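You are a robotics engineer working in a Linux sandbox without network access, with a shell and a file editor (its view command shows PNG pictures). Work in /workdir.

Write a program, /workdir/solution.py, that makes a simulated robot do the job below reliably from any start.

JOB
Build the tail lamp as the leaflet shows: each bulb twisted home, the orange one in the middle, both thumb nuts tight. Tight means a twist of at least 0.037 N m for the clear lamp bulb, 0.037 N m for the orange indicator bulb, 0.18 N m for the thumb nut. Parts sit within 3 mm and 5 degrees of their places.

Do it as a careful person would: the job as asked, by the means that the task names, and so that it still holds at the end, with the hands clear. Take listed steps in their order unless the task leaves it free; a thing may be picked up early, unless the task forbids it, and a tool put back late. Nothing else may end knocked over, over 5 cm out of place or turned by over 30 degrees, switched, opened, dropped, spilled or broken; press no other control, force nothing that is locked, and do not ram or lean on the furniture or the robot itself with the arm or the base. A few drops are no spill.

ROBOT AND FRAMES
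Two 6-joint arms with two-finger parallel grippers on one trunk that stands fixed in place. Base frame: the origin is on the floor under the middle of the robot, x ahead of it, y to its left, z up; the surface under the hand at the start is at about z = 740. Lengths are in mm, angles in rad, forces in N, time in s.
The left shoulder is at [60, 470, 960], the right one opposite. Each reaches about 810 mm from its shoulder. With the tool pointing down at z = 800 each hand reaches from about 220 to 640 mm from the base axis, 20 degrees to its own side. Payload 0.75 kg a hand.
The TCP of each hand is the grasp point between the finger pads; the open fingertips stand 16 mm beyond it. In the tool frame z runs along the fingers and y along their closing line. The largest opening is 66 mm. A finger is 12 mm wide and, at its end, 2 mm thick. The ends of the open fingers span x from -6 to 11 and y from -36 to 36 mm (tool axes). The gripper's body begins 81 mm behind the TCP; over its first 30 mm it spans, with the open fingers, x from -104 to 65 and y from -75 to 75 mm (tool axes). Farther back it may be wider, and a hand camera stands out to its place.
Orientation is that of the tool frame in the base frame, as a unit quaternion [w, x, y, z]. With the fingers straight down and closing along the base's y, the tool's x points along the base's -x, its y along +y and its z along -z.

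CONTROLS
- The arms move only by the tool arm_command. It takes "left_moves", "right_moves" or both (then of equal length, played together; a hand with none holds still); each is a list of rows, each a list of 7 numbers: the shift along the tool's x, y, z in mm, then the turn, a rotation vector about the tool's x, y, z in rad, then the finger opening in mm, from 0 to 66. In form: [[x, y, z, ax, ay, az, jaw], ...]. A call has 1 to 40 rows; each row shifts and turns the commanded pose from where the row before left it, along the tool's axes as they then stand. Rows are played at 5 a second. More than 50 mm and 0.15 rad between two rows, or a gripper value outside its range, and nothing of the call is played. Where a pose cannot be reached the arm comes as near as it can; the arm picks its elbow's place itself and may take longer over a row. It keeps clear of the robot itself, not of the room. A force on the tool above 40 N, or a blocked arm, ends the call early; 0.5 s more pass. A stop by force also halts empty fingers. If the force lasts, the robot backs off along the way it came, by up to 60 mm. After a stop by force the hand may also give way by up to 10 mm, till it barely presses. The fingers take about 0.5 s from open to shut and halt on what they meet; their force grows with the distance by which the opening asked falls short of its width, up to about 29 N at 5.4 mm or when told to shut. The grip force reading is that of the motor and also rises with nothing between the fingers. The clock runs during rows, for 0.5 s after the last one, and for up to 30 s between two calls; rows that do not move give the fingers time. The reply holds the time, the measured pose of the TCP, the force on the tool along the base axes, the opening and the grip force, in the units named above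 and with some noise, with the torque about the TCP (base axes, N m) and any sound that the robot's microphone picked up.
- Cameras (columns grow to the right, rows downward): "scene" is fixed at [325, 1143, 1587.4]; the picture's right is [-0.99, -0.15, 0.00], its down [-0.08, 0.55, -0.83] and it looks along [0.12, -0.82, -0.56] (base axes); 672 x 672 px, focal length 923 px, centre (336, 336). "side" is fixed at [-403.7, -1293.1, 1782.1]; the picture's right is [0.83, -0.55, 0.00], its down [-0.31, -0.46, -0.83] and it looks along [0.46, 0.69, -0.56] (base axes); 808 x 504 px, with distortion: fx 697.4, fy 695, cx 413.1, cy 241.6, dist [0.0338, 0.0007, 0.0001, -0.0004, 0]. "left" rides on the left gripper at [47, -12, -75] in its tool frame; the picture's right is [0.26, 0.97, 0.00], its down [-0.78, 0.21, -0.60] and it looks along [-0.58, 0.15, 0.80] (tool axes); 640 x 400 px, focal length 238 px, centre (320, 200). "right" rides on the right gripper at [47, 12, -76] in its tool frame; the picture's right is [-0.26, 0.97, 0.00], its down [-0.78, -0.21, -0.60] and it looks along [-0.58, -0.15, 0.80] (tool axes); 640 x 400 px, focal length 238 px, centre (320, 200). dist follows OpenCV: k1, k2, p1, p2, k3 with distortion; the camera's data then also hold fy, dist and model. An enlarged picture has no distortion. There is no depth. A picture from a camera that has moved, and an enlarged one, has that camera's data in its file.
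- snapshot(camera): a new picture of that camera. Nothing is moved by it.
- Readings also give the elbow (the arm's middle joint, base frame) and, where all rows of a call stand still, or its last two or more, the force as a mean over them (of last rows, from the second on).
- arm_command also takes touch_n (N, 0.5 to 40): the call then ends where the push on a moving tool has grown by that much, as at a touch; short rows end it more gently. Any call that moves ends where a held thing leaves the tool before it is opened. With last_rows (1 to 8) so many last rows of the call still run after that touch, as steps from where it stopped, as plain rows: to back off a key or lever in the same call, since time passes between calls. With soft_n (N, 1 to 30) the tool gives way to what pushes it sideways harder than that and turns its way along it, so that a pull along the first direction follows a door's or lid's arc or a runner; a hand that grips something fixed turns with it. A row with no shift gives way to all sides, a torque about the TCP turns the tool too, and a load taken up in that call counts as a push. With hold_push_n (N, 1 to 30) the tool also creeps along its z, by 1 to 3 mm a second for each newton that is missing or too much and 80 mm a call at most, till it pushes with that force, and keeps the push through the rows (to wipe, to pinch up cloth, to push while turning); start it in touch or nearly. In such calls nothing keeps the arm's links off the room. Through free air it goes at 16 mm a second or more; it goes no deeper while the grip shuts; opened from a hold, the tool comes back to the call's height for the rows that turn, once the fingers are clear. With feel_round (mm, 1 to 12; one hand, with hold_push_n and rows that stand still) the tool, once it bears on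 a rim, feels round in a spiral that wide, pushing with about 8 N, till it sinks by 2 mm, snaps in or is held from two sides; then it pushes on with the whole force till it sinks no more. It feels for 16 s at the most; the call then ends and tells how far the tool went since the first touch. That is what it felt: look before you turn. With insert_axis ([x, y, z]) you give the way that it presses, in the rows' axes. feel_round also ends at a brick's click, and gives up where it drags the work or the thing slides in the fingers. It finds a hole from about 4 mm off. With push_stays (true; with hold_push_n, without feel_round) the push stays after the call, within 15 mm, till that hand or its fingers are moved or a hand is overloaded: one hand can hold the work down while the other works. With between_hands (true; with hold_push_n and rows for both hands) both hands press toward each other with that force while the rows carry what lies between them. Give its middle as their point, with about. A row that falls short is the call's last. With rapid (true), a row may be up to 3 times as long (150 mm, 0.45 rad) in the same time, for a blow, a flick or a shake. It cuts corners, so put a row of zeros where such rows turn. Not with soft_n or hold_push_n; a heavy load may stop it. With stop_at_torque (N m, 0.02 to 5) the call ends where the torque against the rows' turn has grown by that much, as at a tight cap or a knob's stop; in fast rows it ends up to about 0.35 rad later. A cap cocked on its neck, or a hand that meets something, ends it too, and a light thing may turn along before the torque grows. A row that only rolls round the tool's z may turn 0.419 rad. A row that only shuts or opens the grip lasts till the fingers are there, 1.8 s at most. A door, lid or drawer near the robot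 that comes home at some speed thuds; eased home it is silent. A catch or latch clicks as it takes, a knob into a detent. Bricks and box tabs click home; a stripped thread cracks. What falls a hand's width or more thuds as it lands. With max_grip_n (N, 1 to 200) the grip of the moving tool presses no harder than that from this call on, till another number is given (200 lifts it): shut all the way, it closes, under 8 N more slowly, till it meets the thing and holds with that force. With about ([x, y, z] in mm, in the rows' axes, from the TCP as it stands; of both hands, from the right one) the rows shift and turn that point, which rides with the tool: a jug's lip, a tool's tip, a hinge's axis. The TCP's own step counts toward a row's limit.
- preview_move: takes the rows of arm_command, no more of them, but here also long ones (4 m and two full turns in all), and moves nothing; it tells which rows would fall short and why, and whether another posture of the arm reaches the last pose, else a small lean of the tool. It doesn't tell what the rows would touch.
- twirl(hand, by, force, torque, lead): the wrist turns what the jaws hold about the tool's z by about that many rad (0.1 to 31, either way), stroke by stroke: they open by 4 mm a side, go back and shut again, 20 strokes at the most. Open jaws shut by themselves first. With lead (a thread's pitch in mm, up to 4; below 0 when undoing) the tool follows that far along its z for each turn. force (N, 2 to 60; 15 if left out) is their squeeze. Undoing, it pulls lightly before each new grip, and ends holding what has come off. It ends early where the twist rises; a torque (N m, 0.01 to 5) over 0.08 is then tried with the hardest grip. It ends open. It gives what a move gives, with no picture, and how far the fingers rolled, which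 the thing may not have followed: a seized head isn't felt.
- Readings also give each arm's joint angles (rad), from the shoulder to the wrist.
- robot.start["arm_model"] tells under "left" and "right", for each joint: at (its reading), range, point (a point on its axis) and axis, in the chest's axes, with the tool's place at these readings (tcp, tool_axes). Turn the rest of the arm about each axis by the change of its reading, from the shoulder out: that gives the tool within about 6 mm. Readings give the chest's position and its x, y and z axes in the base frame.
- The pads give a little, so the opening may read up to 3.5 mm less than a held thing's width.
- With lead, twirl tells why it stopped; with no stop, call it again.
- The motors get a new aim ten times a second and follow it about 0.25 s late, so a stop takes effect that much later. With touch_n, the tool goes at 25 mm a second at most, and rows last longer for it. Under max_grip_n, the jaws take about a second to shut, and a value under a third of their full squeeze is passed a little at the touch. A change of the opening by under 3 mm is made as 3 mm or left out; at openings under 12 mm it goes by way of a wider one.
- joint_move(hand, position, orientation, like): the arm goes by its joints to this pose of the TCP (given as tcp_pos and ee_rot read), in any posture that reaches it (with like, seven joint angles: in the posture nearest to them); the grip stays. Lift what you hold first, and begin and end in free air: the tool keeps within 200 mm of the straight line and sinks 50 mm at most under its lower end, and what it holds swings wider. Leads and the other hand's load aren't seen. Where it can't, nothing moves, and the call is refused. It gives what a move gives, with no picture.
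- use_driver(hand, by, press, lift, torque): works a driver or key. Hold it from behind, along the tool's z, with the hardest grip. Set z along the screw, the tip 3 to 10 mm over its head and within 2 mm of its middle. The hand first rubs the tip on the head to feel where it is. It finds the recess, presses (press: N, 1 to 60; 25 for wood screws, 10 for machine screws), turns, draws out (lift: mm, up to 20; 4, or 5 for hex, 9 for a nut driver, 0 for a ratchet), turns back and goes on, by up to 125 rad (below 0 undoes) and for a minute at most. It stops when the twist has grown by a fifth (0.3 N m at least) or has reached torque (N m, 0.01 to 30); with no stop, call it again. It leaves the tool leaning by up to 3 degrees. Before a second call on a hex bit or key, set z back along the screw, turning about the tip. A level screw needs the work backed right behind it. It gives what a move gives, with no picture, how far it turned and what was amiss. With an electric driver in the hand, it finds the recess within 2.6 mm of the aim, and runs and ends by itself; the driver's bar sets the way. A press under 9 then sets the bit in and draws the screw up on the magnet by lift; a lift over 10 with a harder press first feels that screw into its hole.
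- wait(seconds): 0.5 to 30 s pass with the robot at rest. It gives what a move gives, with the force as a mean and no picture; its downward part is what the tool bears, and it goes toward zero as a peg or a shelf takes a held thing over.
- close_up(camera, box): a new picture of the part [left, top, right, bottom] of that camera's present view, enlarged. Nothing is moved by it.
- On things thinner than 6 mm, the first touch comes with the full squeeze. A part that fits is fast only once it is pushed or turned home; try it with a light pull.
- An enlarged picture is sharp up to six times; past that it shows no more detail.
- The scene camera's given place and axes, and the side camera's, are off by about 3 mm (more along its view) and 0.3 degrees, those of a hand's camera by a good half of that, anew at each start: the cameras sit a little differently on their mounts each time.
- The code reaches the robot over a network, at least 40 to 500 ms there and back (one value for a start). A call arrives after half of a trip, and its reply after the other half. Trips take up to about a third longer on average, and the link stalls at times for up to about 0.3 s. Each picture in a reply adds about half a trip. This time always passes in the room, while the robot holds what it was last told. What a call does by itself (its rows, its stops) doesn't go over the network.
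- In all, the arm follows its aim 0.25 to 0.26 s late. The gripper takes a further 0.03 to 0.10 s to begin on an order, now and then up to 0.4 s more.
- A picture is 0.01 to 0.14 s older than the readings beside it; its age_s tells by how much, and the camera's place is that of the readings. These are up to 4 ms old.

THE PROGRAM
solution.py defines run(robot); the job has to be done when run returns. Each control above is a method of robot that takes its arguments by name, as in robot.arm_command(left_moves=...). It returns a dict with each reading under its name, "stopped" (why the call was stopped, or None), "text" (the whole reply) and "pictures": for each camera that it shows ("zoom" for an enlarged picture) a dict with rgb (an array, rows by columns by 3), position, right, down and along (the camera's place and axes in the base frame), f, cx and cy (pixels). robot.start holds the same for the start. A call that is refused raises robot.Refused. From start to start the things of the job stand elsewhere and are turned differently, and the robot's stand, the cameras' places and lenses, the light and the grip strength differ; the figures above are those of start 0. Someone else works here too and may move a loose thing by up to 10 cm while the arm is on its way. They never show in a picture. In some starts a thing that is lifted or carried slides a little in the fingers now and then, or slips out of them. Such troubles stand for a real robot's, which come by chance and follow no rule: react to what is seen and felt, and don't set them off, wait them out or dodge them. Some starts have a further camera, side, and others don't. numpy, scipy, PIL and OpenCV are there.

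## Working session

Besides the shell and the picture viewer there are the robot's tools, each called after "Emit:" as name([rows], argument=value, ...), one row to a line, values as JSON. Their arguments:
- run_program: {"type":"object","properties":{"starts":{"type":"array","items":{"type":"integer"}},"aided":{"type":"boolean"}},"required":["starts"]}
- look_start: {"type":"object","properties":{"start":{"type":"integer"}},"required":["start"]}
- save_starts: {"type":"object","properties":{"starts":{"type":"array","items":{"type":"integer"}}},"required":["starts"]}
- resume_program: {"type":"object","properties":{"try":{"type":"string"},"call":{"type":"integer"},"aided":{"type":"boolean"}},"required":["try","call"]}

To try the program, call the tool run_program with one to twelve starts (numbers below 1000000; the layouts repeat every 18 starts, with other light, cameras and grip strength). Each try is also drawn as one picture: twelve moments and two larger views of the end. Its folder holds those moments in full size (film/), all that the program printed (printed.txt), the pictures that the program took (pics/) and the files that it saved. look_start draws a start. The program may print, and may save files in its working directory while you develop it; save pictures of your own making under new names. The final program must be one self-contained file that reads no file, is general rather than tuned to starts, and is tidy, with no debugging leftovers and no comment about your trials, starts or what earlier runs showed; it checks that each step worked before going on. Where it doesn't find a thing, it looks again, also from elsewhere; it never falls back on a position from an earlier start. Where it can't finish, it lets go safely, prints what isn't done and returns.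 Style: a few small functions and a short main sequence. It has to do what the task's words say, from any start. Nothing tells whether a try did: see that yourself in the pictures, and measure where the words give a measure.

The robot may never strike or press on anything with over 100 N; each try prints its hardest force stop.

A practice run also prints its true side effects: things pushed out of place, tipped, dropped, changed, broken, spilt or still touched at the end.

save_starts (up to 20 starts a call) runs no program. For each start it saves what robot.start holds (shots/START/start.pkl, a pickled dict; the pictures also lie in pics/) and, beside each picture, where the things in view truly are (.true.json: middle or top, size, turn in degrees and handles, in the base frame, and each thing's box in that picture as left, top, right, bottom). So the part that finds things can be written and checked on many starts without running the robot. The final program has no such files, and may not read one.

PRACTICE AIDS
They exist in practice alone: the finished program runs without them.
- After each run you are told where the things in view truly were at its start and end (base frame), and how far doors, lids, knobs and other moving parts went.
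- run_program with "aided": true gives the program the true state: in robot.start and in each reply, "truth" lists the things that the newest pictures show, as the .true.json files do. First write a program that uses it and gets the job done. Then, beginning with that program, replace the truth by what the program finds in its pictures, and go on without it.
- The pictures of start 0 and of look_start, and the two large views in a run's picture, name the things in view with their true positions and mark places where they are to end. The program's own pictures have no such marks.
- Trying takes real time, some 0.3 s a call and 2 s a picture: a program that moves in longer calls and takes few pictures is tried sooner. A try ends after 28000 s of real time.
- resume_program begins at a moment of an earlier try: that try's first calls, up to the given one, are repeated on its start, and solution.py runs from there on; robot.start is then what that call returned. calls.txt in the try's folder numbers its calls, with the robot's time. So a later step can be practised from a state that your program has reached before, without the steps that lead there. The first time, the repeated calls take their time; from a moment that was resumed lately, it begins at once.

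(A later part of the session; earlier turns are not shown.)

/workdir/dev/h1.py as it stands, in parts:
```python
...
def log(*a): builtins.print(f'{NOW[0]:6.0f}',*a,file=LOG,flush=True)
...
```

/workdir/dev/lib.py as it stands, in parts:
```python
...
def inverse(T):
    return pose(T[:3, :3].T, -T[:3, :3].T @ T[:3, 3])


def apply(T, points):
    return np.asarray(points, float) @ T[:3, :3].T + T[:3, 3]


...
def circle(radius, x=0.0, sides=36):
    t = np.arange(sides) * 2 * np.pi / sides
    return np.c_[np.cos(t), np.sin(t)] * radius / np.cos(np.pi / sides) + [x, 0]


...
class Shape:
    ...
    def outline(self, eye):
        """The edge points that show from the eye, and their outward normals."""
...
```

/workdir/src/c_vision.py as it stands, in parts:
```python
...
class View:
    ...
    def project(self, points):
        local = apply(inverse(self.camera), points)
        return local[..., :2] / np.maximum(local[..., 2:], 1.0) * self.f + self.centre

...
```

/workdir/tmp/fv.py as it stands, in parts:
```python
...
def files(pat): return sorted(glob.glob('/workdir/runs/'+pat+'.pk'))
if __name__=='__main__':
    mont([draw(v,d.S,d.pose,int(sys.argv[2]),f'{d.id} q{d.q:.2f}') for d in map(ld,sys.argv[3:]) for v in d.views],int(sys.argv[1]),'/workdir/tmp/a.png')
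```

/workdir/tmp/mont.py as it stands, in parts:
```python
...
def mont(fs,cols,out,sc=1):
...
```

Emit:
run_program(starts=[34381,549453,293962,765751,610232,158015], aided=true)

```text
start 34381: the program ran to its end; ended at 5104 s after 2419 calls; force stops 6, the hardest at 48 N; side effects: none; picture: runs/049_start34381/film.png
truly, at the start (base frame, mm): lamp housing middle [490.0, 88.0, 763.0], turned -81.0 degrees; red lens middle [354.0, 427.0, 762.0], turned 93.0 degrees; orange lens middle [366.0, 192.0, 762.0], turned 92.0 degrees; clear lens middle [513.0, 346.0, 762.0], turned 177.0 degrees; lamp bezel middle [638.0, 225.0, 744.0], turned -101.0 degrees; clear lamp bulb middle [380.0, -270.0, 751.0], turned -121.0 degrees; orange indicator bulb middle [562.0, -259.0, 751.0], turned -36.0 degrees; clear lamp bulb middle [323.0, -134.0, 751.0], turned -149.0 degrees; thumb nut middle [289.0, -54.0, 748.0], turned 82.0 degrees; thumb nut middle [381.0, 14.0, 748.0], turned 34.0 degrees; bulb block middle [450.0, -240.0, 748.0], turned -90.0 degrees
truly, at the end (base frame, mm): lamp housing middle [473.0, 97.0, 763.0], turned -87.0 degrees; red lens middle [471.0, 157.0, 778.0], turned 3.0 degrees; orange lens middle [474.0, 88.0, 778.0], turned -177.0 degrees; clear lens middle [477.0, 21.0, 778.0], turned 92.0 degrees; lamp bezel middle [474.0, 89.0, 766.0], turned -87.0 degrees; clear lamp bulb middle [476.0, 21.0, 770.0], turned 140.0 degrees; orange indicator bulb middle [473.0, 89.0, 770.0], turned 92.0 degrees; clear lamp bulb middle [470.0, 157.0, 770.0], turned 73.0 degrees; thumb nut middle [479.0, -46.0, 779.0], turned 16.0 degrees; thumb nut middle [467.0, 223.0, 779.0], turned 5.0 degrees
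1335 mount, red lens: TEST DROP at [402.6 324.9 781.6]
1413 mount, red lens: the red lens slipped out of the fingers
1474 mount, red lens: stopped in row 9 (left hand): the force on the tool passed its limit at 48 N (the readings are from after the stop); the commanded pose is now the measured one
1533 mount, red lens: stopped in row 9 (left hand): the force on the tool passed its limit at 45 N (the readings are from after the stop); the commanded pose is now the measured one
1598 mount, red lens: stopped in row 8 (left hand): the force on the tool passed its limit at 48 N (the readings are from after the stop); the commanded pose is now the measured one
1656 mount, red lens: stopped in row 9 (left hand): the force on the tool passed its limit at 48 N (the readings are from after the stop); the commanded pose is now the measured one
1712 mount, red lens: stopped in row 10 (left hand): the force on the tool passed its limit at 44 N (the readings are from after the stop); the commanded pose is now the measured one
1772 mount, red lens: stopped in row 10 (left hand): the force on the tool passed its limit at 45 N (the readings are from after the stop); the commanded pose is now the measured one
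1914 mount, orange lens: TEST DROP at [455.9 101.4 819.9]
2521 mount, orange lens: the orange lens is nowhere to be seen
2800 mount, orange lens: the orange lens slipped out of the fingers
3024 mount, clear lens: TEST DROP at [504.9 248.6 805.8]
3080 mount, clear lens: the clear lens is not seen where it should be
3218 mount, clear lens: the clear lens is not seen where it should be
3288 mount, clear lens: the clear lens cannot be put in place as it is held
3484 mount, bezel: TEST DROP at [605.4 200.3 798.8]
3569 mount, bezel: TEST DROP at [553.5 153.8 821.5]
3721 mount, nut: TEST DROP at [396.5  54.1 786.8]
4298 mount, nut: TEST DROP at [494.8 -36.8 816.7]

start 549453: the program ran to its end; ended at 4975 s after 2242 calls; force stops 0; side effects: none; picture: runs/049_start549453/film.png
truly, at the start (base frame, mm): lamp housing middle [244.0, 135.0, 763.0], turned -85.0 degrees; red lens middle [277.0, 430.0, 762.0], turned -161.0 degrees; orange lens middle [430.0, 212.0, 762.0], turned 178.0 degrees; clear lens middle [479.0, 413.0, 762.0], turned -79.0 degrees; lamp bezel middle [481.0, -39.0, 744.0], turned -104.0 degrees; clear lamp bulb middle [432.0, -275.0, 751.0], turned -44.0 degrees; orange indicator bulb middle [366.0, -409.0, 751.0], turned -79.0 degrees; clear lamp bulb middle [247.0, -81.0, 751.0], turned 81.0 degrees; thumb nut middle [365.0, 1.0, 748.0], turned 153.0 degrees; thumb nut middle [495.0, -258.0, 748.0], turned 35.0 degrees; bulb block middle [350.0, -240.0, 748.0], turned -90.0 degrees
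truly, at the end (base frame, mm): lamp housing middle [242.0, 135.0, 763.0], turned -87.0 degrees; red lens middle [239.0, 195.0, 778.0], turned -177.0 degrees; orange lens middle [243.0, 127.0, 778.0], turned -177.0 degrees; clear lens middle [245.0, 58.0, 778.0], turned -177.0 degrees; lamp bezel middle [243.0, 126.0, 766.0], turned -87.0 degrees; clear lamp bulb middle [246.0, 58.0, 770.0], turned 179.0 degrees; orange indicator bulb middle [242.0, 126.0, 770.0], turned -174.0 degrees; clear lamp bulb middle [239.0, 194.0, 770.0], turned -44.0 degrees; thumb nut middle [365.0, 1.0, 748.0], turned 153.0 degrees; thumb nut middle [495.0, -258.0, 748.0], turned 35.0 degrees; bulb block middle [350.0, -240.0, 748.0], turned -90.0 degrees
1501 mount, red lens: TEST DROP at [259.8 303.3 801.1]
1719 mount, orange lens: TEST DROP at [410.6 197.6 779.8]
1857 mount, clear lens: TEST DROP at [377.6 323.8 783. ]
2010 mount, bezel: TEST DROP at [435.4  -9.2 759.8]
2128 mount, bezel: TEST DROP at [397.6  39.6 825.8]
2211 mount, bezel: the bezel slipped out of the fingers
2554 mount, bezel: the bezel is not seen where it should be
3318 mount, bezel: the bezel is nowhere to be seen
4030 mount, bezel: no hand can get at the bezel
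4256 mount, bezel: the housing is nowhere to be seen
4458 mount, bezel: the housing is nowhere to be seen
4731 mount, bezel: the housing is nowhere to be seen
4964 mount, bezel: the housing is nowhere to be seen
4975 Not done: mount the bezel
4975 Not done: mount the nut
4975 Not done: tighten the nut
4975 Not done: mount the nut
4975 Not done: tighten the nut

start 293962: the program ran to its end; ended at 1903 s after 1009 calls; force stops 0; side effects: lamp nut0 is still touched; picture: runs/049_start293962/film.png
truly, at the start (base frame, mm): lamp housing middle [418.0, 12.0, 763.0], turned 93.0 degrees; red lens middle [355.0, 321.0, 762.0], turned -31.0 degrees; orange lens middle [288.0, 198.0, 762.0], turned -22.0 degrees; clear lens middle [552.0, 239.0, 762.0], turned -155.0 degrees; lamp bezel middle [537.0, 16.0, 744.0], turned -86.0 degrees; clear lamp bulb middle [559.0, -226.0, 751.0], turned -50.0 degrees; orange indicator bulb middle [294.0, -217.0, 751.0], turned 92.0 degrees; clear lamp bulb middle [543.0, -299.0, 751.0], turned -108.0 degrees; thumb nut middle [300.0, -420.0, 748.0], turned 44.0 degrees; thumb nut middle [274.0, -81.0, 748.0], turned -150.0 degrees; bulb block middle [400.0, -290.0, 748.0], turned -90.0 degrees
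truly, at the end (base frame, mm): lamp housing middle [414.0, 12.0, 763.0], turned 92.0 degrees; red lens middle [415.0, -47.0, 778.0], turned -178.0 degrees; orange lens middle [413.0, 21.0, 778.0], turned -178.0 degrees; clear lens middle [411.0, 89.0, 778.0], turned -178.0 degrees; lamp bezel middle [413.0, 21.0, 766.0], turned -88.0 degrees; clear lamp bulb middle [411.0, 89.0, 770.0], turned 126.0 degrees; orange indicator bulb middle [413.0, 21.0, 770.0], turned -169.0 degrees; clear lamp bulb middle [415.0, -47.0, 770.0], turned 147.0 degrees; thumb nut middle [426.0, -130.0, 824.0], turned -165.0 degrees; thumb nut middle [274.0, -81.0, 748.0], turned -150.0 degrees; bulb block middle [401.0, -290.0, 748.0], turned -89.0 degrees; leaflet middle [781.0, 111.0, 873.0], turned -80.0 degrees
1112 mount, red lens: TEST DROP at [382.5 208.6 810.9]
1248 mount, orange lens: TEST DROP at [378.6  85.  813.4]
1373 mount, clear lens: TEST DROP at [487.4 180.2 779.3]
1505 mount, bezel: TEST DROP at [522.8  20.  793.9]
1582 mount, bezel: TEST DROP at [464.2  23.6 824.8]
1739 mount, nut: TEST DROP at [ 354.7 -298.4  775.4]
1901 mount, nut: the housing is not seen where it should be
1901 mount, nut: the nut cannot be put in place as it is held
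1901 mount, nut: the nut cannot be put in place as it is held
1901 mount, nut: the nut cannot be put in place as it is held
1901 mount, nut: the nut cannot be put in place as it is held
1901 mount, nut: the nut cannot be put in place as it is held
1901 mount, nut: the nut cannot be put in place as it is held
1901 mount, nut: the nut cannot be put in place as it is held
1901 mount, nut: the nut cannot be put in place as it is held
1903 leave, housing: the nut cannot be put in place as it is held
1903 leave, housing: the nut cannot be put in place as it is held
1903 leave, housing: the nut cannot be put in place as it is held
1903 leave, housing: the nut cannot be put in place as it is held
1903 leave, housing: the nut cannot be put in place as it is held
1903 leave, housing: the nut cannot be put in place as it is held
1903 leave, housing: the nut cannot be put in place as it is held
1903 leave, housing: the nut cannot be put in place as it is held
1903 leave, housing: the nut cannot be put in place as it is held
1903 leave, housing: the nut cannot be put in place as it is held
1903 Not done: mount the nut
1903 Not done: tighten the nut
1903 Not done: mount the nut
1903 Not done: tighten the nut

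start 765751: the program ran to its end; ended at 4072 s after 1749 calls; force stops 0; side effects: none; picture: runs/049_start765751/film.png
truly, at the start (base frame, mm): lamp housing middle [365.0, 19.0, 763.0], turned 80.0 degrees; red lens middle [236.0, 176.0, 762.0], turned 76.0 degrees; orange lens middle [326.0, 375.0, 762.0], turned -172.0 degrees; clear lens middle [356.0, 253.0, 762.0], turned -4.0 degrees; lamp bezel middle [490.0, -13.0, 744.0], turned -89.0 degrees; clear lamp bulb middle [252.0, -68.0, 751.0], turned 131.0 degrees; orange indicator bulb middle [223.0, -365.0, 751.0], turned -130.0 degrees; clear lamp bulb middle [432.0, -346.0, 751.0], turned -86.0 degrees; thumb nut middle [413.0, -256.0, 748.0], turned 156.0 degrees; thumb nut middle [381.0, -186.0, 748.0], turned 6.0 degrees; bulb block middle [350.0, -340.0, 748.0], turned -90.0 degrees; leaflet middle [724.0, 47.0, 873.0], turned -81.0 degrees
truly, at the end (base frame, mm): lamp housing middle [372.0, 12.0, 763.0], turned 79.0 degrees; red lens middle [361.0, -46.0, 778.0], turned 79.0 degrees; orange lens middle [374.0, 21.0, 778.0], turned -101.0 degrees; clear lens middle [387.0, 87.0, 778.0], turned 79.0 degrees; lamp bezel middle [374.0, 20.0, 766.0], turned -101.0 degrees; clear lamp bulb middle [387.0, 87.0, 770.0], turned -127.0 degrees; orange indicator bulb middle [374.0, 20.0, 770.0], turned 120.0 degrees; clear lamp bulb middle [361.0, -47.0, 770.0], turned 54.0 degrees; thumb nut middle [348.0, -112.0, 779.0], turned -11.0 degrees; thumb nut middle [400.0, 153.0, 779.0], turned 57.0 degrees; bulb block middle [350.0, -340.0, 748.0], turned -90.0 degrees
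1081 mount, clear bulb: the clear bulb does not go into its socket
1403 mount, red lens: TEST DROP at [325.4  25.3 813.5]
1706 mount, red lens: the red lens does not sit in its place
1892 mount, orange lens: TEST DROP at [369.4  40.7 815.7]
2059 mount, clear lens: TEST DROP at [374.  150.4 812.7]
2444 mount, bezel: TEST DROP at [396.4  10.3 817.5]
2554 mount, bezel: TEST DROP at [408.3   3.9 844.2]
2748 mount, nut: TEST DROP at [ 360.8 -149.4  798.7]
3315 mount, nut: TEST DROP at [395.9 -16.1 828.7]
3401 mount, nut: no hand can get at the nut
3455 mount, nut: no hand can get at the nut
3524 mount, nut: no hand can get at the nut
3580 mount, nut: no hand can get at the nut

start 610232: the program ran to its end; ended at 3592 s after 1508 calls; force stops 0; side effects: none; picture: runs/049_start610232/film.png
truly, at the start (base frame, mm): lamp housing middle [429.0, 125.0, 763.0], turned -90.0 degrees; red lens middle [499.0, 376.0, 762.0], turned 7.0 degrees; orange lens middle [413.0, 375.0, 762.0], turned -180.0 degrees; clear lens middle [642.0, 273.0, 762.0], turned -165.0 degrees; lamp bezel middle [622.0, 56.0, 744.0], turned -86.0 degrees; clear lamp bulb middle [321.0, 113.0, 751.0], turned -87.0 degrees; orange indicator bulb middle [330.0, -256.0, 751.0], turned -61.0 degrees; clear lamp bulb middle [527.0, 223.0, 751.0], turned 89.0 degrees; thumb nut middle [302.0, -163.0, 748.0], turned -85.0 degrees; thumb nut middle [528.0, 45.0, 748.0], turned 17.0 degrees; bulb block middle [450.0, -140.0, 748.0], turned -90.0 degrees
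truly, at the end (base frame, mm): lamp housing middle [424.0, 134.0, 763.0], turned -92.0 degrees; red lens middle [426.0, 194.0, 778.0], turned -2.0 degrees; orange lens middle [424.0, 126.0, 778.0], turned 88.0 degrees; clear lens middle [422.0, 58.0, 778.0], turned -2.0 degrees; lamp bezel middle [424.0, 126.0, 766.0], turned -92.0 degrees; clear lamp bulb middle [422.0, 58.0, 770.0], turned 93.0 degrees; orange indicator bulb middle [424.0, 126.0, 770.0], turned 158.0 degrees; clear lamp bulb middle [426.0, 194.0, 770.0], turned 93.0 degrees; thumb nut middle [420.0, -9.0, 779.0], turned -77.0 degrees; thumb nut middle [428.0, 261.0, 779.0], turned -6.0 degrees
1272 mount, red lens: TEST DROP at [477.8 302.5 796.4]
1438 mount, orange lens: TEST DROP at [428.3 176.8 826.1]
1820 mount, clear lens: TEST DROP at [498.2 119.8 807.9]
2014 mount, bezel: TEST DROP at [430.8 111.9 822.1]
2101 mount, bezel: TEST DROP at [462.7 114.1 825.7]
2315 mount, nut: TEST DROP at [481.6 144.3 820.2]
2941 mount, nut: TEST DROP at [ 319.2 -148.9  773.2]

start 158015: the program ran to its end; ended at 1770 s after 736 calls; force stops 0; side effects: none; picture: runs/049_start158015/film.png
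truly, at the start (base frame, mm): lamp housing middle [458.0, -41.0, 763.0], turned -93.0 degrees; red lens middle [641.0, 141.0, 762.0], turned -64.0 degrees; orange lens middle [437.0, 190.0, 762.0], turned 4.0 degrees; clear lens middle [527.0, 350.0, 762.0], turned 75.0 degrees; lamp bezel middle [615.0, -82.0, 744.0], turned 96.0 degrees; clear lamp bulb middle [314.0, -85.0, 751.0], turned 123.0 degrees; orange indicator bulb middle [657.0, -311.0, 751.0], turned 2.0 degrees; clear lamp bulb middle [444.0, -234.0, 751.0], turned 139.0 degrees; thumb nut middle [299.0, -170.0, 748.0], turned -88.0 degrees; thumb nut middle [347.0, -286.0, 748.0], turned 153.0 degrees; bulb block middle [450.0, -340.0, 748.0], turned -90.0 degrees
truly, at the end (base frame, mm): lamp housing middle [459.0, -39.0, 763.0], turned -96.0 degrees; red lens middle [544.0, 32.0, 774.0], turned -83.0 degrees; orange lens middle [437.0, 190.0, 762.0], turned 4.0 degrees; clear lens middle [527.0, 350.0, 762.0], turned 75.0 degrees; lamp bezel middle [615.0, -82.0, 744.0], turned 96.0 degrees; clear lamp bulb middle [465.0, 20.0, 770.0], turned 60.0 degrees; orange indicator bulb middle [458.0, -48.0, 770.0], turned 111.0 degrees; clear lamp bulb middle [450.0, -115.0, 770.0], turned 62.0 degrees; thumb nut middle [299.0, -170.0, 748.0], turned -88.0 degrees; thumb nut middle [347.0, -286.0, 748.0], turned 153.0 degrees; bulb block middle [450.0, -340.0, 748.0], turned -90.0 degrees
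1106 mount, red lens: TEST DROP at [468.6  24.4 798.9]
1180 mount, red lens: no hand can get at the red lens
1252 mount, red lens: no hand can get at the red lens
1325 mount, red lens: no hand can get at the red lens
1406 mount, red lens: no hand can get at the red lens
1477 mount, red lens: no hand can get at the red lens
1546 mount, red lens: no hand can get at the red lens
1618 mount, red lens: no hand can get at the red lens
1696 mount, red lens: no hand can get at the red lens
1760 mount, red lens: no hand can get at the red lens
1770 Not done: mount the red lens
1770 Not done: mount the orange lens
1770 Not done: mount the clear lens
1770 Not done: mount the bezel
1770 Not done: mount the nut
1770 Not done: tighten the nut
1770 Not done: mount the nut
1770 Not done: tighten the nut
```

```bash
cd /workdir; awk '$1>=1320 && $1<=1900' runs/049_start34381/log.txt | grep -v "settle" | cut -c1-200
```

```text
  1321   pick red lens q0.77 n303 at [356.4 430.2 739.6] d [-0.5  0.4 -0.1  0.1 -0.   0.1] true [354. 427. 762.] y93 t0 #61
  1328   grip left 55.7 17.7
  1330   refit_load red lens q0.78 n248 at [355.8 431.8 770.5] d [ 1.  -0.   0.8 -0.4 -0.5 -0.2] true [353. 429. 793.] y93 t0 #62
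  1335 !! mount, red lens: TEST DROP at [402.6 324.9 781.6]
  1347   track q0.96 n571 d [-0.1  0.1 -0.5  0.1  0.1  0.1] true [482.  89. 763.] y-82 t0 #63
  1383   fallen red lens True q0.79 n894 at [390.4 353.  753.9] t0 true [388. 351. 762.] y124 t0 #64
  1383     confirm q0.80 n624 at [390.6 353.3 753.6] t0 #65
  1383   plan left q [-0.4  0.6  1.9  0.   0.7  2.2] lean 0.0 None
  1391   pick red lens q0.79 n314 at [389.8 352.9 739.7] d [ 0.9 -0.1 -0.1 -0.   0.  -0. ] true [388. 351. 762.] y124 t0 #66
  1402   grip left 55.7 17.8
  1404   refit_load red lens q0.74 n237 at [388.7 354.6 768.6] d [-0.4 -0.4  0.9 -0.2 -0.1 -0.2] true [387. 352. 791.] y124 t0 #67
  1413   ~~ stopped in row 29 (left hand): the held thing left the tool; the commanded pose is now the measured one 
  1413 !! mount, red lens: the red lens slipped out of the fingers
  1423   track q0.87 n502 d [ 0.3  0.1  0.1  0.   0.1 -0.1] true [482.  89. 763.] y-82 t0 #68
  1461   fallen red lens True q0.70 n791 at [428.6 194.1 771.6] t26 true [423. 193. 780.] y-66 t26 #69
  1461     confirm q0.79 n618 at [428.7 194.4 771.4] t26 #70
  1461   plan left q [-0.7  0.7  1.7  0.3  0.4  1.8] lean 19.0 None
  1469   pick red lens q0.61 n221 at [434.4 193.8 759.1] d [ 0.1 -0.2  0.2  0.  -0.  -0.2] true [423. 193. 780.] y-66 t26 #71
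  1474   ~~ stopped in row 9 (left hand): the force on the tool passed its limit at 48 N (the readings are from after the stop); the commanded pose is now the measured one 
  1474 !! mount, red lens: stopped in row 9 (left hand): the force on the tool passed its limit at 48 N (the readings are from after the stop); the commanded pose is now the measured one
  1484   track q0.88 n539 d [-0.4 -0.2 -0.1 -0.  -0.1 -0.1] true [482.  89. 763.] y-82 t0 #72
  1522   fallen red lens True q0.75 n875 at [428.4 194.1 771.4] t26 true [423. 192. 780.] y-65 t26 #73
  1522     confirm q0.68 n533 at [428.5 194.1 771.4] t26 #74
  1522   plan left q [-0.6  0.7  1.6 -0.3  0.7 -0.7] lean 50.0 None
  1528   pick red lens q0.71 n280 at [434.5 193.7 758.7] d [ 0.   0.3 -0.3 -0.   0.1  0. ] true [423. 192. 780.] y-65 t26 #75
  1533   ~~ stopped in row 9 (left hand): the force on the tool passed its limit at 45 N (the readings are from after the stop); the commanded pose is now the measured one 
  1533 !! mount, red lens: stopped in row 9 (left hand): the force on the tool passed its limit at 45 N (the readings are from after the stop); the commanded pose is now the measured one
  1540   track q0.87 n530 d [ 0.   0.3 -0.2 -0.1 -0.  -0. ] true [482.  89. 763.] y-82 t0 #76
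  1589   fallen red lens True q0.73 n859 at [428.3 194.3 771.4] t26 true [423. 192. 779.] y-65 t26 #77
  1589     confirm q0.75 n592 at [428.4 194.2 770.7] t26 #78
  1589   plan left q [-0.6  0.7  1.6 -0.3  0.7 -0.7] lean 50.0 None
  1594   pick red lens q0.73 n289 at [434.4 193.6 758.2] d [-0.   0.2 -0.1  0.   0.1 -0.1] true [423. 192. 779.] y-65 t26 #79
  1598   ~~ stopped in row 8 (left hand): the force on the tool passed its limit at 48 N (the readings are from after the stop); the commanded pose is now the measured one 
  1598 !! mount, red lens: stopped in row 8 (left hand): the force on the tool passed its limit at 48 N (the readings are from after the stop); the commanded pose is now the measured one
  1605   track q0.86 n492 d [ 0.3  0.2 -0.2  0.1  0.1  0. ] true [482.  89. 763.] y-82 t0 #80
  1643   fallen red lens True q0.78 n910 at [428.3 194.  771.6] t26 true [423. 192. 779.] y-65 t26 #81
  1643     confirm q0.66 n521 at [428.2 193.9 771.4] t26 #82
  1643   plan left q [-0.6  0.7  1.6 -0.3  0.7 -0.7] lean 46.0 None
  1648   pick red lens q0.75 n295 at [434.5 193.4 758.6] d [ 0.2  0.1 -0.4 -0.   0.  -0.1] true [423. 192. 779.] y-65 t26 #83
  1656   ~~ stopped in row 9 (left hand): the force on the tool passed its limit at 48 N (the readings are from after the stop); the commanded pose is now the measured one 
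  1656 !! mount, red lens: stopped in row 9 (left hand): the force on the tool passed its limit at 48 N (the readings are from after the stop); the commanded pose is now the measured one
  1664   track q0.86 n522 d [-0.  -0.1  0.4 -0.1 -0.1  0. ] true [482.  89. 763.] y-82 t0 #84
  1703   fallen red lens True q0.73 n853 at [428.6 193.8 771.1] t26 true [423. 192. 779.] y-65 t26 #85
  1703     confirm q0.72 n565 at [428.5 193.8 771. ] t26 #86
  1703   plan left q [-0.5  0.8  1.5 -0.4  0.8 -0.6] lean 53.0 None
  1708   pick red lens q0.70 n267 at [434.5 193.4 758.6] d [ 0.1  0.2  0.   0.1 -0.   0.2] true [423. 192. 779.] y-65 t26 #87
  1712   ~~ stopped in row 10 (left hand): the force on the tool passed its limit at 44 N (the readings are from after the stop); the commanded pose is now the measured one 
  1712 !! mount, red lens: stopped in row 10 (left hand): the force on the tool passed its limit at 44 N (the readings are from after the stop); the commanded pose is now the measured one
  1724   track q0.90 n532 d [-0.2 -0.1  0.3 -0.1  0.   0.1] true [482.  89. 763.] y-82 t0 #88
  1761   fallen red lens True q0.63 n726 at [428.1 193.7 770.9] t26 true [422. 192. 779.] y-66 t26 #89
  1761     confirm q0.75 n592 at [427.8 193.5 771.3] t26 #90
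  1761   plan left q [-0.6  0.7  1.6 -0.3  0.7 -0.7] lean 50.0 None
  1768   pick red lens q0.73 n278 at [434.  193.2 758.5] d [ 0.3  0.4 -0.4  0.1  0.1  0.1] true [422. 192. 779.] y-66 t26 #91
  1772   ~~ stopped in row 10 (left hand): the force on the tool passed its limit at 45 N (the readings are from after the stop); the commanded pose is now the measured one 
  1772 !! mount, red lens: stopped in row 10 (left hand): the force on the tool passed its limit at 45 N (the readings are from after the stop); the commanded pose is now the measured one
  1784   track q0.90 n538 d [ 0.2  0.1 -0.2 -0.  -0.  -0. ] true [482.  89. 763.] y-82 t0 #92
  1820   fallen red lens True q0.67 n775 at [427.8 193.9 771.4] t25 true [422. 192. 779.] y-66 t26 #93
  1820     confirm q0.59 n444 at [427.7 194.1 771.2] t26 #94
  1820   plan left q [-0.5  0.8  1.5 -0.4  0.9 -0.6] lean 29.0 None
  1826   pick red lens q0.68 n269 at [433.9 193.5 758.5] d [ 0.1  0.  -0.4  0.1 -0.   0.1] true [422. 192. 779.] y-66 t26 #95
  1834   grip left 55.7 17.8
  1836   refit_load red lens q0.68 n210 at [433.  193.8 787.3] d [-0.4 -0.3 -0.6 -0.5  0.6 -0. ] true [422. 193. 809.] y-66 t26 #96
  1842   refit_load red lens q0.93 n289 at [476.  149.5 810.1] d [ 0.3 -0.9  0.7 -0.3 -0.2 -0. ] true [474. 147. 834.] y7 t0 #97
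  1842   bring housing q0.93 n92 at [485.5  82.9 740. ] d [-0.4 -0.2 -0.2 -0.  -0.  -0. ] true [482.  89. 763.] y-82 t0 #98
  1867   shove 10x [2.1 0.6] [ 7.4 -4.   2.  -0. ] Fz 0.9
  1879   track q0.94 n193 d [ 0.2  1.6  0.3  0.1 -0.  -0.5] true [484.  89. 763.] y-83 t0 #99
  1879   sits red lens q0.77 n595 at [479.1 150.7 755.8] d [-0.3  2.8 -0.3  0.2 -0.  -0.5] true [477. 148. 778.] y7 t0 #100
  1879   home True [ 0.5  0.5 -0.5] t0
  1882 == 8 mount orange lens (call 884) 231MB
  1886   cand LENSES [359.1 169.1] 0.61/0.90 0.03/0.18 0.02/0.15 #101
  1889   plan left q [-0.9  0.8  1.5  0.2  0.9 -2.1] lean 9.0 None
  1892   pick orange lens q0.85 n340 at [359.1 169.5 739.7] d [ 0.4  0.2 -0.1 -0.1  0.  -0. ] true [357. 167. 762.] y66 t0 #102
```

```bash
cd /workdir/tmp && cat > fw.py <<'E'
"""fw.py cols scale run:num ... -> whole views with the fit drawn"""
from fv import *
def whole(v,shape,T,txt=''):
    im=v.rgb[:,:,::-1].copy(); P,_=shape.outline(apply(inverse(T),v.camera[:3,3]))
    for u in v.project(apply(T,P)): cv2.circle(im,tuple(int(x) for x in np.clip(u,-999,999)),1,(0,255,0),-1)
    cv2.putText(im,txt,(3,18),0,.7,(0,0,255),2); return im
if __name__=='__main__':
    mont([whole(v,d.S,d.pose,f'{d.id} q{d.q:.2f}') for d in map(ld,sys.argv[3:]) for v in d.views],int(sys.argv[1]),'/workdir/tmp/a.png',float(sys.argv[2]))
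E
python3 fw.py 3 .7 049_34381:69 049_34381:74 049_34381:75
```

```text
(no output)
```

View /workdir/tmp/a.png

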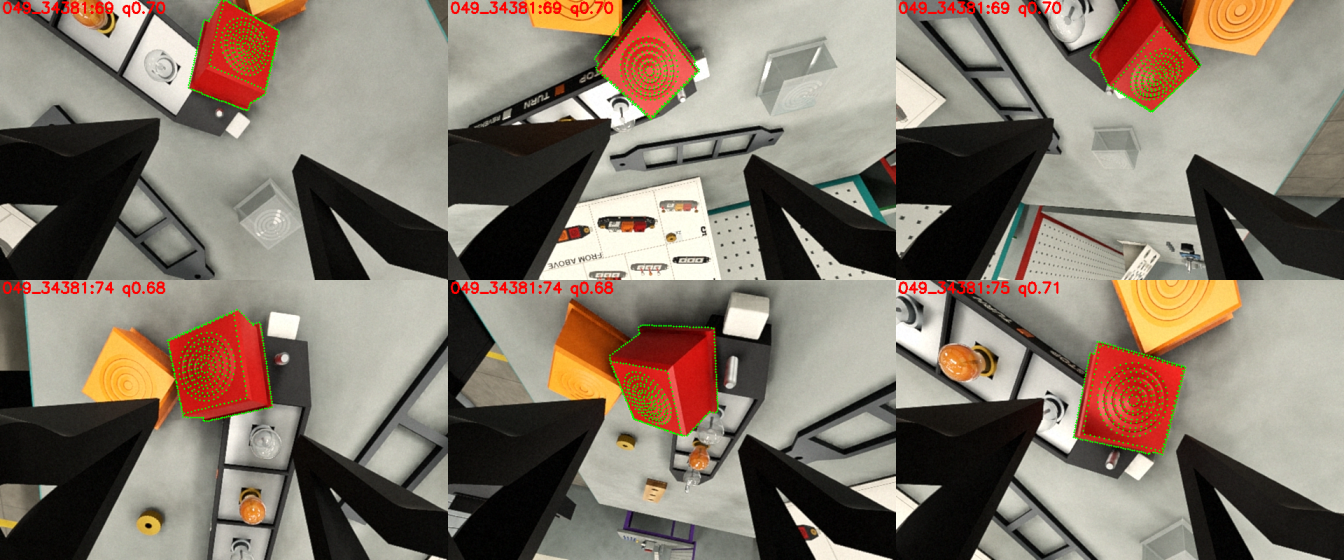

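```bash
cd /workdir; cat > tmp/lg.sh <<'E'
#!/bin/bash
awk -v a=$2 -v b=$3 '$1>=a && $1<=b' /workdir/runs/${1/_/_start}/log.txt | grep -v -E "${4:-settle|track q0.[89]|grip }" | sed -e 's/  */ /g' -e 's/\[ /[/g' | cut -c1-170
E
chmod +x tmp/lg.sh; tmp/lg.sh 049_34381 1910 3420
```

```text
 1914 !! mount, orange lens: TEST DROP at [455.9 101.4 819.9]
 1949 fallen orange lens False q0.33 n375 at [486.9 83.5 771.5] t3 true [286. 85. 769.] y-147 t96 #105
 1976 fallen orange lens False q0.36 n346 at [487. 82. 767.9] t1 true [286. 85. 769.] y-147 t96 #106
 2006 fallen orange lens False q0.35 n260 at [487.9 81.5 770.7] t3 true [286. 85. 769.] y-147 t96 #107
 2032 fallen orange lens False q0.24 n244 at [469.1 104.4 820. ] t7 true [286. 85. 769.] y-147 t96 #108
 2081 fallen orange lens False q0.52 n166 at [292.7 88.9 766.1] t79 true [286. 85. 769.] y-147 t96 #109
 2081 confirm q0.35 n182 at [292.7 90.1 763.9] t79 #110
 2097 fallen orange lens False q0.31 n332 at [487. 82.1 768.9] t3 true [286. 85. 769.] y-147 t96 #111
 2129 fallen orange lens False q0.26 n252 at [487.1 82.5 770.5] t1 true [286. 85. 769.] y-147 t96 #112
 2314 fallen orange lens False q0.24 n280 at [208.5 626.1 743.7] t9 true [286. 85. 769.] y-147 t96 #113
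 2343 fallen orange lens False q0.36 n212 at [210.3 583. 757.6] t177 true [286. 85. 769.] y-147 t96 #114
 2372 fallen orange lens False q0.25 n294 at [214.6 385. 747.9] t12 true [286. 85. 769.] y-147 t96 #115
 2400 fallen orange lens False q0.37 n168 at [211.8 562. 744.9] t140 true [286. 85. 769.] y-147 t96 #116
 2429 fallen orange lens False q0.33 n217 at [218.5 -565. 759.7] t30 true [286. 85. 769.] y-147 t96 #117
 2462 fallen orange lens False q0.18 n199 at [214.1 -336.8 750.4] t20 true [286. 85. 769.] y-147 t96 #118
 2492 fallen orange lens False q0.24 n277 at [205.7 546.1 742.6] t3 true [286. 85. 769.] y-147 t96 #119
 2521 fallen orange lens False q0.27 n177 at [209.7 345.4 757.8] t55 true [286. 85. 769.] y-147 t96 #120
 2521 !! mount, orange lens: the orange lens is nowhere to be seen
 2563 fallen orange lens False q0.32 n373 at [487.1 83.5 771.2] t2 true [286. 85. 769.] y-147 t96 #122
 2594 fallen orange lens False q0.30 n283 at [486.9 83.1 771. ] t2 true [286. 85. 769.] y-147 t96 #123
 2620 fallen orange lens False q0.31 n149 at [486.8 80.7 768. ] t2 true [286. 85. 769.] y-147 t96 #124
 2652 fallen orange lens False q0.36 n292 at [487. 81.4 768.2] t1 true [286. 85. 769.] y-147 t96 #125
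 2700 fallen orange lens True q0.52 n285 at [283.3 83.9 770.6] t103 true [286. 85. 769.] y-147 t96 #126
 2700 confirm q0.66 n212 at [281.8 83.2 770.1] t101 #127
 2700 plan left q [-0.7 0.9 1.4 -0.7 1.1 -0.8] lean 95.0 [375.2 140. 30. ]
 2707 pick orange lens q0.64 n85 at [268.8 74.6 772.9] d [0.2 -0.1 -2.1 -0.3 -0. -0. ] true [286. 85. 769.] y-147 t96 #128
 2719 refit_load orange lens q0.89 n101 at [268.4 76.4 801.9] d [0.7 -0.2 0.8 -0.2 -2.8 -0.6] true [285. 87. 799.] y-152 t96 #129
 2743 lower 14x [-1.9 -2.6 -0.5 -0.5 0.1 -0.3] Fz 10.1 q [-1. 0.7 1.7 0.9 0.6 -1.6]
 2785 fallen orange lens True q0.70 n804 at [393. 142.8 753.7] t0 true [391. 141. 762.] y1 t0 #130
 2785 confirm q0.74 n580 at [393. 143.5 753.4] t1 #131
 2785 plan left q [-0.8 0.8 1.5 0.2 0.8 -0.9] lean 10.0 None
 2788 pick orange lens q0.68 n274 at [393.8 143.5 739.3] d [0.8 -0.2 -0.3 -0.1 -0.1 0.1] true [391. 141. 762.] y1 t0 #132
 2800 ~~ stopped in row 7 (left hand): the held thing left the tool; the commanded pose is now the measured one 
 2800 !! mount, orange lens: the orange lens slipped out of the fingers
 2853 fallen orange lens False q0.66 n754 at [396.4 151.8 753.7] t1 true [381. 209. 762.] y6 t0 #134
 2853 confirm q0.41 n318 at [397. 151.9 752.9] t1 #135
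 2893 fallen orange lens False q0.30 n346 at [486.9 83.1 771.5] t0 true [381. 209. 762.] y6 t0 #136
 2893 confirm q0.14 n74 at [405.8 214.3 771.9] t76 #137
 2932 fallen orange lens True q0.64 n712 at [383.1 211.2 753.8] t0 true [381. 209. 762.] y6 t0 #138
 2932 confirm q0.70 n542 at [383. 211.4 753.6] t1 #139
 2932 plan left q [-0.8 0.9 1.4 0.2 1.1 -2.5] lean 18.0 None
 2941 pick orange lens q0.87 n346 at [383. 212.1 739.9] d [0.6 -0.1 0.1 -0. 0.1 0.2] true [381. 209. 762.] y6 t0 #140
 2952 refit_load orange lens q0.72 n237 at [384.3 210.9 768.8] d [-0.3 -0.9 0.6 -0.7 -0. -0.7] true [382. 209. 791.] y6 t0 #141
 2962 refit_load orange lens q0.64 n209 at [483.4 82.6 816.5] d [-1. -0.1 0.2 0.5 0.5 0.3] true [482. 80. 839.] y-173 t1 #142
 2980 shove 4x [-0. 0.3] [0.9 -1.3 -0.9 -0.1] Fz -2.7
 2993 sits orange lens q0.64 n502 at [485.6 83.5 755.2] d [-1.2 -1.3 -0.9 -0.1 -0. -0.3] true [484. 82. 778.] y-173 t0 #144
 2993 home True [-0.5 -0. -0.6] t0
 2995 == 9 mount clear lens (call 1328) 231MB
 3001 cand LENSES [515.2 348.8] 0.39/0.77 0.02/0.16 0.01/0.06 #145
 3005 plan left q [-0.1 0.9 1.4 -0.6 0.9 -1.1] lean 27.0 None
 3009 pick clear lens q0.80 n318 at [515.1 349.1 739.4] d [0.3 0.1 -0.5 0. 0. -0.1] true [513. 346. 762.] y177 t0 #146
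 3019 refit_load clear lens q0.73 n229 at [516.6 348.2 768.8] d [-0.6 -0.9 1.5 -0.4 0.7 -0.1] true [514. 346. 792.] y177 t1 #147
 3024 !! mount, clear lens: TEST DROP at [504.9 248.6 805.8]
 3075 fallen clear lens True q0.44 n502 at [503.6 280. 761.1] t17 true [499. 279. 772.] y177 t20 #149
 3075 confirm q0.46 n352 at [503.5 279.4 761.9] t19 #150
 3075 plan left q [-0.5 0.9 1.3 0.2 1. -2. ] lean 29.0 None
 3080 pick clear lens q0.41 n161 at [502.5 274.3 748.9] d [-0.9 1.6 -0.1 0.3 0.1 -0.7] true [499. 279. 772.] y177 t20 #151
 3080 !! mount, clear lens: the clear lens is not seen where it should be
 3126 fallen clear lens True q0.59 n682 at [501.2 278.9 763.3] t19 true [499. 279. 772.] y177 t20 #153
 3126 confirm q0.76 n593 at [501.3 278.6 763.6] t20 #154
 3126 plan left q [-0.5 1. 1.2 0.3 1.2 -2.1] lean 16.0 None
 3135 pick clear lens q0.55 n203 at [501. 273.8 750. ] d [0. -0.1 -0.6 -0. 0.1 -0.2] true [499. 279. 772.] y177 t20 #155
 3145 refit_load clear lens q0.59 n73 at [503. 280.3 774.1] d [6.6 -1.1 -2.3 -0.6 1.5 -0.1] true [500. 280. 800.] y177 t20 #156
 3154 refit_load clear lens q0.73 n86 at [499.3 14.8 825.7] d [6.1 -0.3 0.8 0.1 -1.3 0. ] true [496. 26. 851.] y7 t2 #157
 3204 shove 5x [0.2 0. ] [3.5 -1.3 -1.6 -0. ] Fz 2.5
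 3218 track q0.57 n72 d [-9. -0.1 -0. 0. 0. -1. ] true [482. 101. 763.] y-84 t0 #158
 3218 sits clear lens q0.38 n301 at [492.2 28.1 757.7] d [-11.9 -0.9 2. -0.3 3.9 -0.4] true [490. 30. 782.] y6 t6 #159
 3218 !! mount, clear lens: the clear lens is not seen where it should be
 3276 fallen clear lens True q0.54 n496 at [491.9 32.6 772.4] t6 true [490. 30. 782.] y6 t6 #161
 3276 confirm q0.61 n477 at [491.4 32.6 772.2] t7 #162
 3276 home False [-1.7 6.4 2.7] t7
 3276 plan left q [-0.7 1.1 0.9 -0.5 0.8 1.1] lean 30.0 None
 3279 pick clear lens q0.63 n218 at [490.9 34. 758.5] d [0.2 -0. 0. -0.1 -0.1 0.7] true [490. 30. 782.] y6 t6 #163
 3288 refit_load clear lens q0.79 n94 at [491.1 35.7 786.2] d [0.1 1.9 3.5 0.5 7.6 -1.6] true [489. 31. 806.] y6 t6 #164
 3288 !! mount, clear lens: the clear lens cannot be put in place as it is held
 3312 lower 12x [1. -1.6 0.8 -0.4 -0.1 0.4] Fz 2.2 q [-0.9 0.8 1.5 0.3 0.7 -1.1]
 3365 fallen clear lens True q0.67 n773 at [384.5 138.2 753.2] t0 true [382. 136. 762.] y93 t0 #166
 3365 confirm q0.75 n577 at [384.5 138. 753.3] t0 #167
 3365 plan left q [-0.7 0.8 1.6 -0.4 0.6 -2. ] lean 18.0 None
 3373 pick clear lens q0.79 n311 at [384.3 138.3 739.2] d [0.4 0.2 -0.2 0.2 -0. -0. ] true [382. 136. 762.] y93 t0 #168
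 3387 refit_load clear lens q0.79 n247 at [382.3 137.9 767.8] d [-0.2 -1.1 0.1 -0.5 0.5 -0.2] true [380. 136. 791.] y93 t0 #169
 3393 refit_load clear lens q0.70 n218 at [499. 32.2 826.8] d [-0.2 -1. 0.4 0.1 0.1 -0. ] true [496. 30. 851.] y96 t2 #170
```

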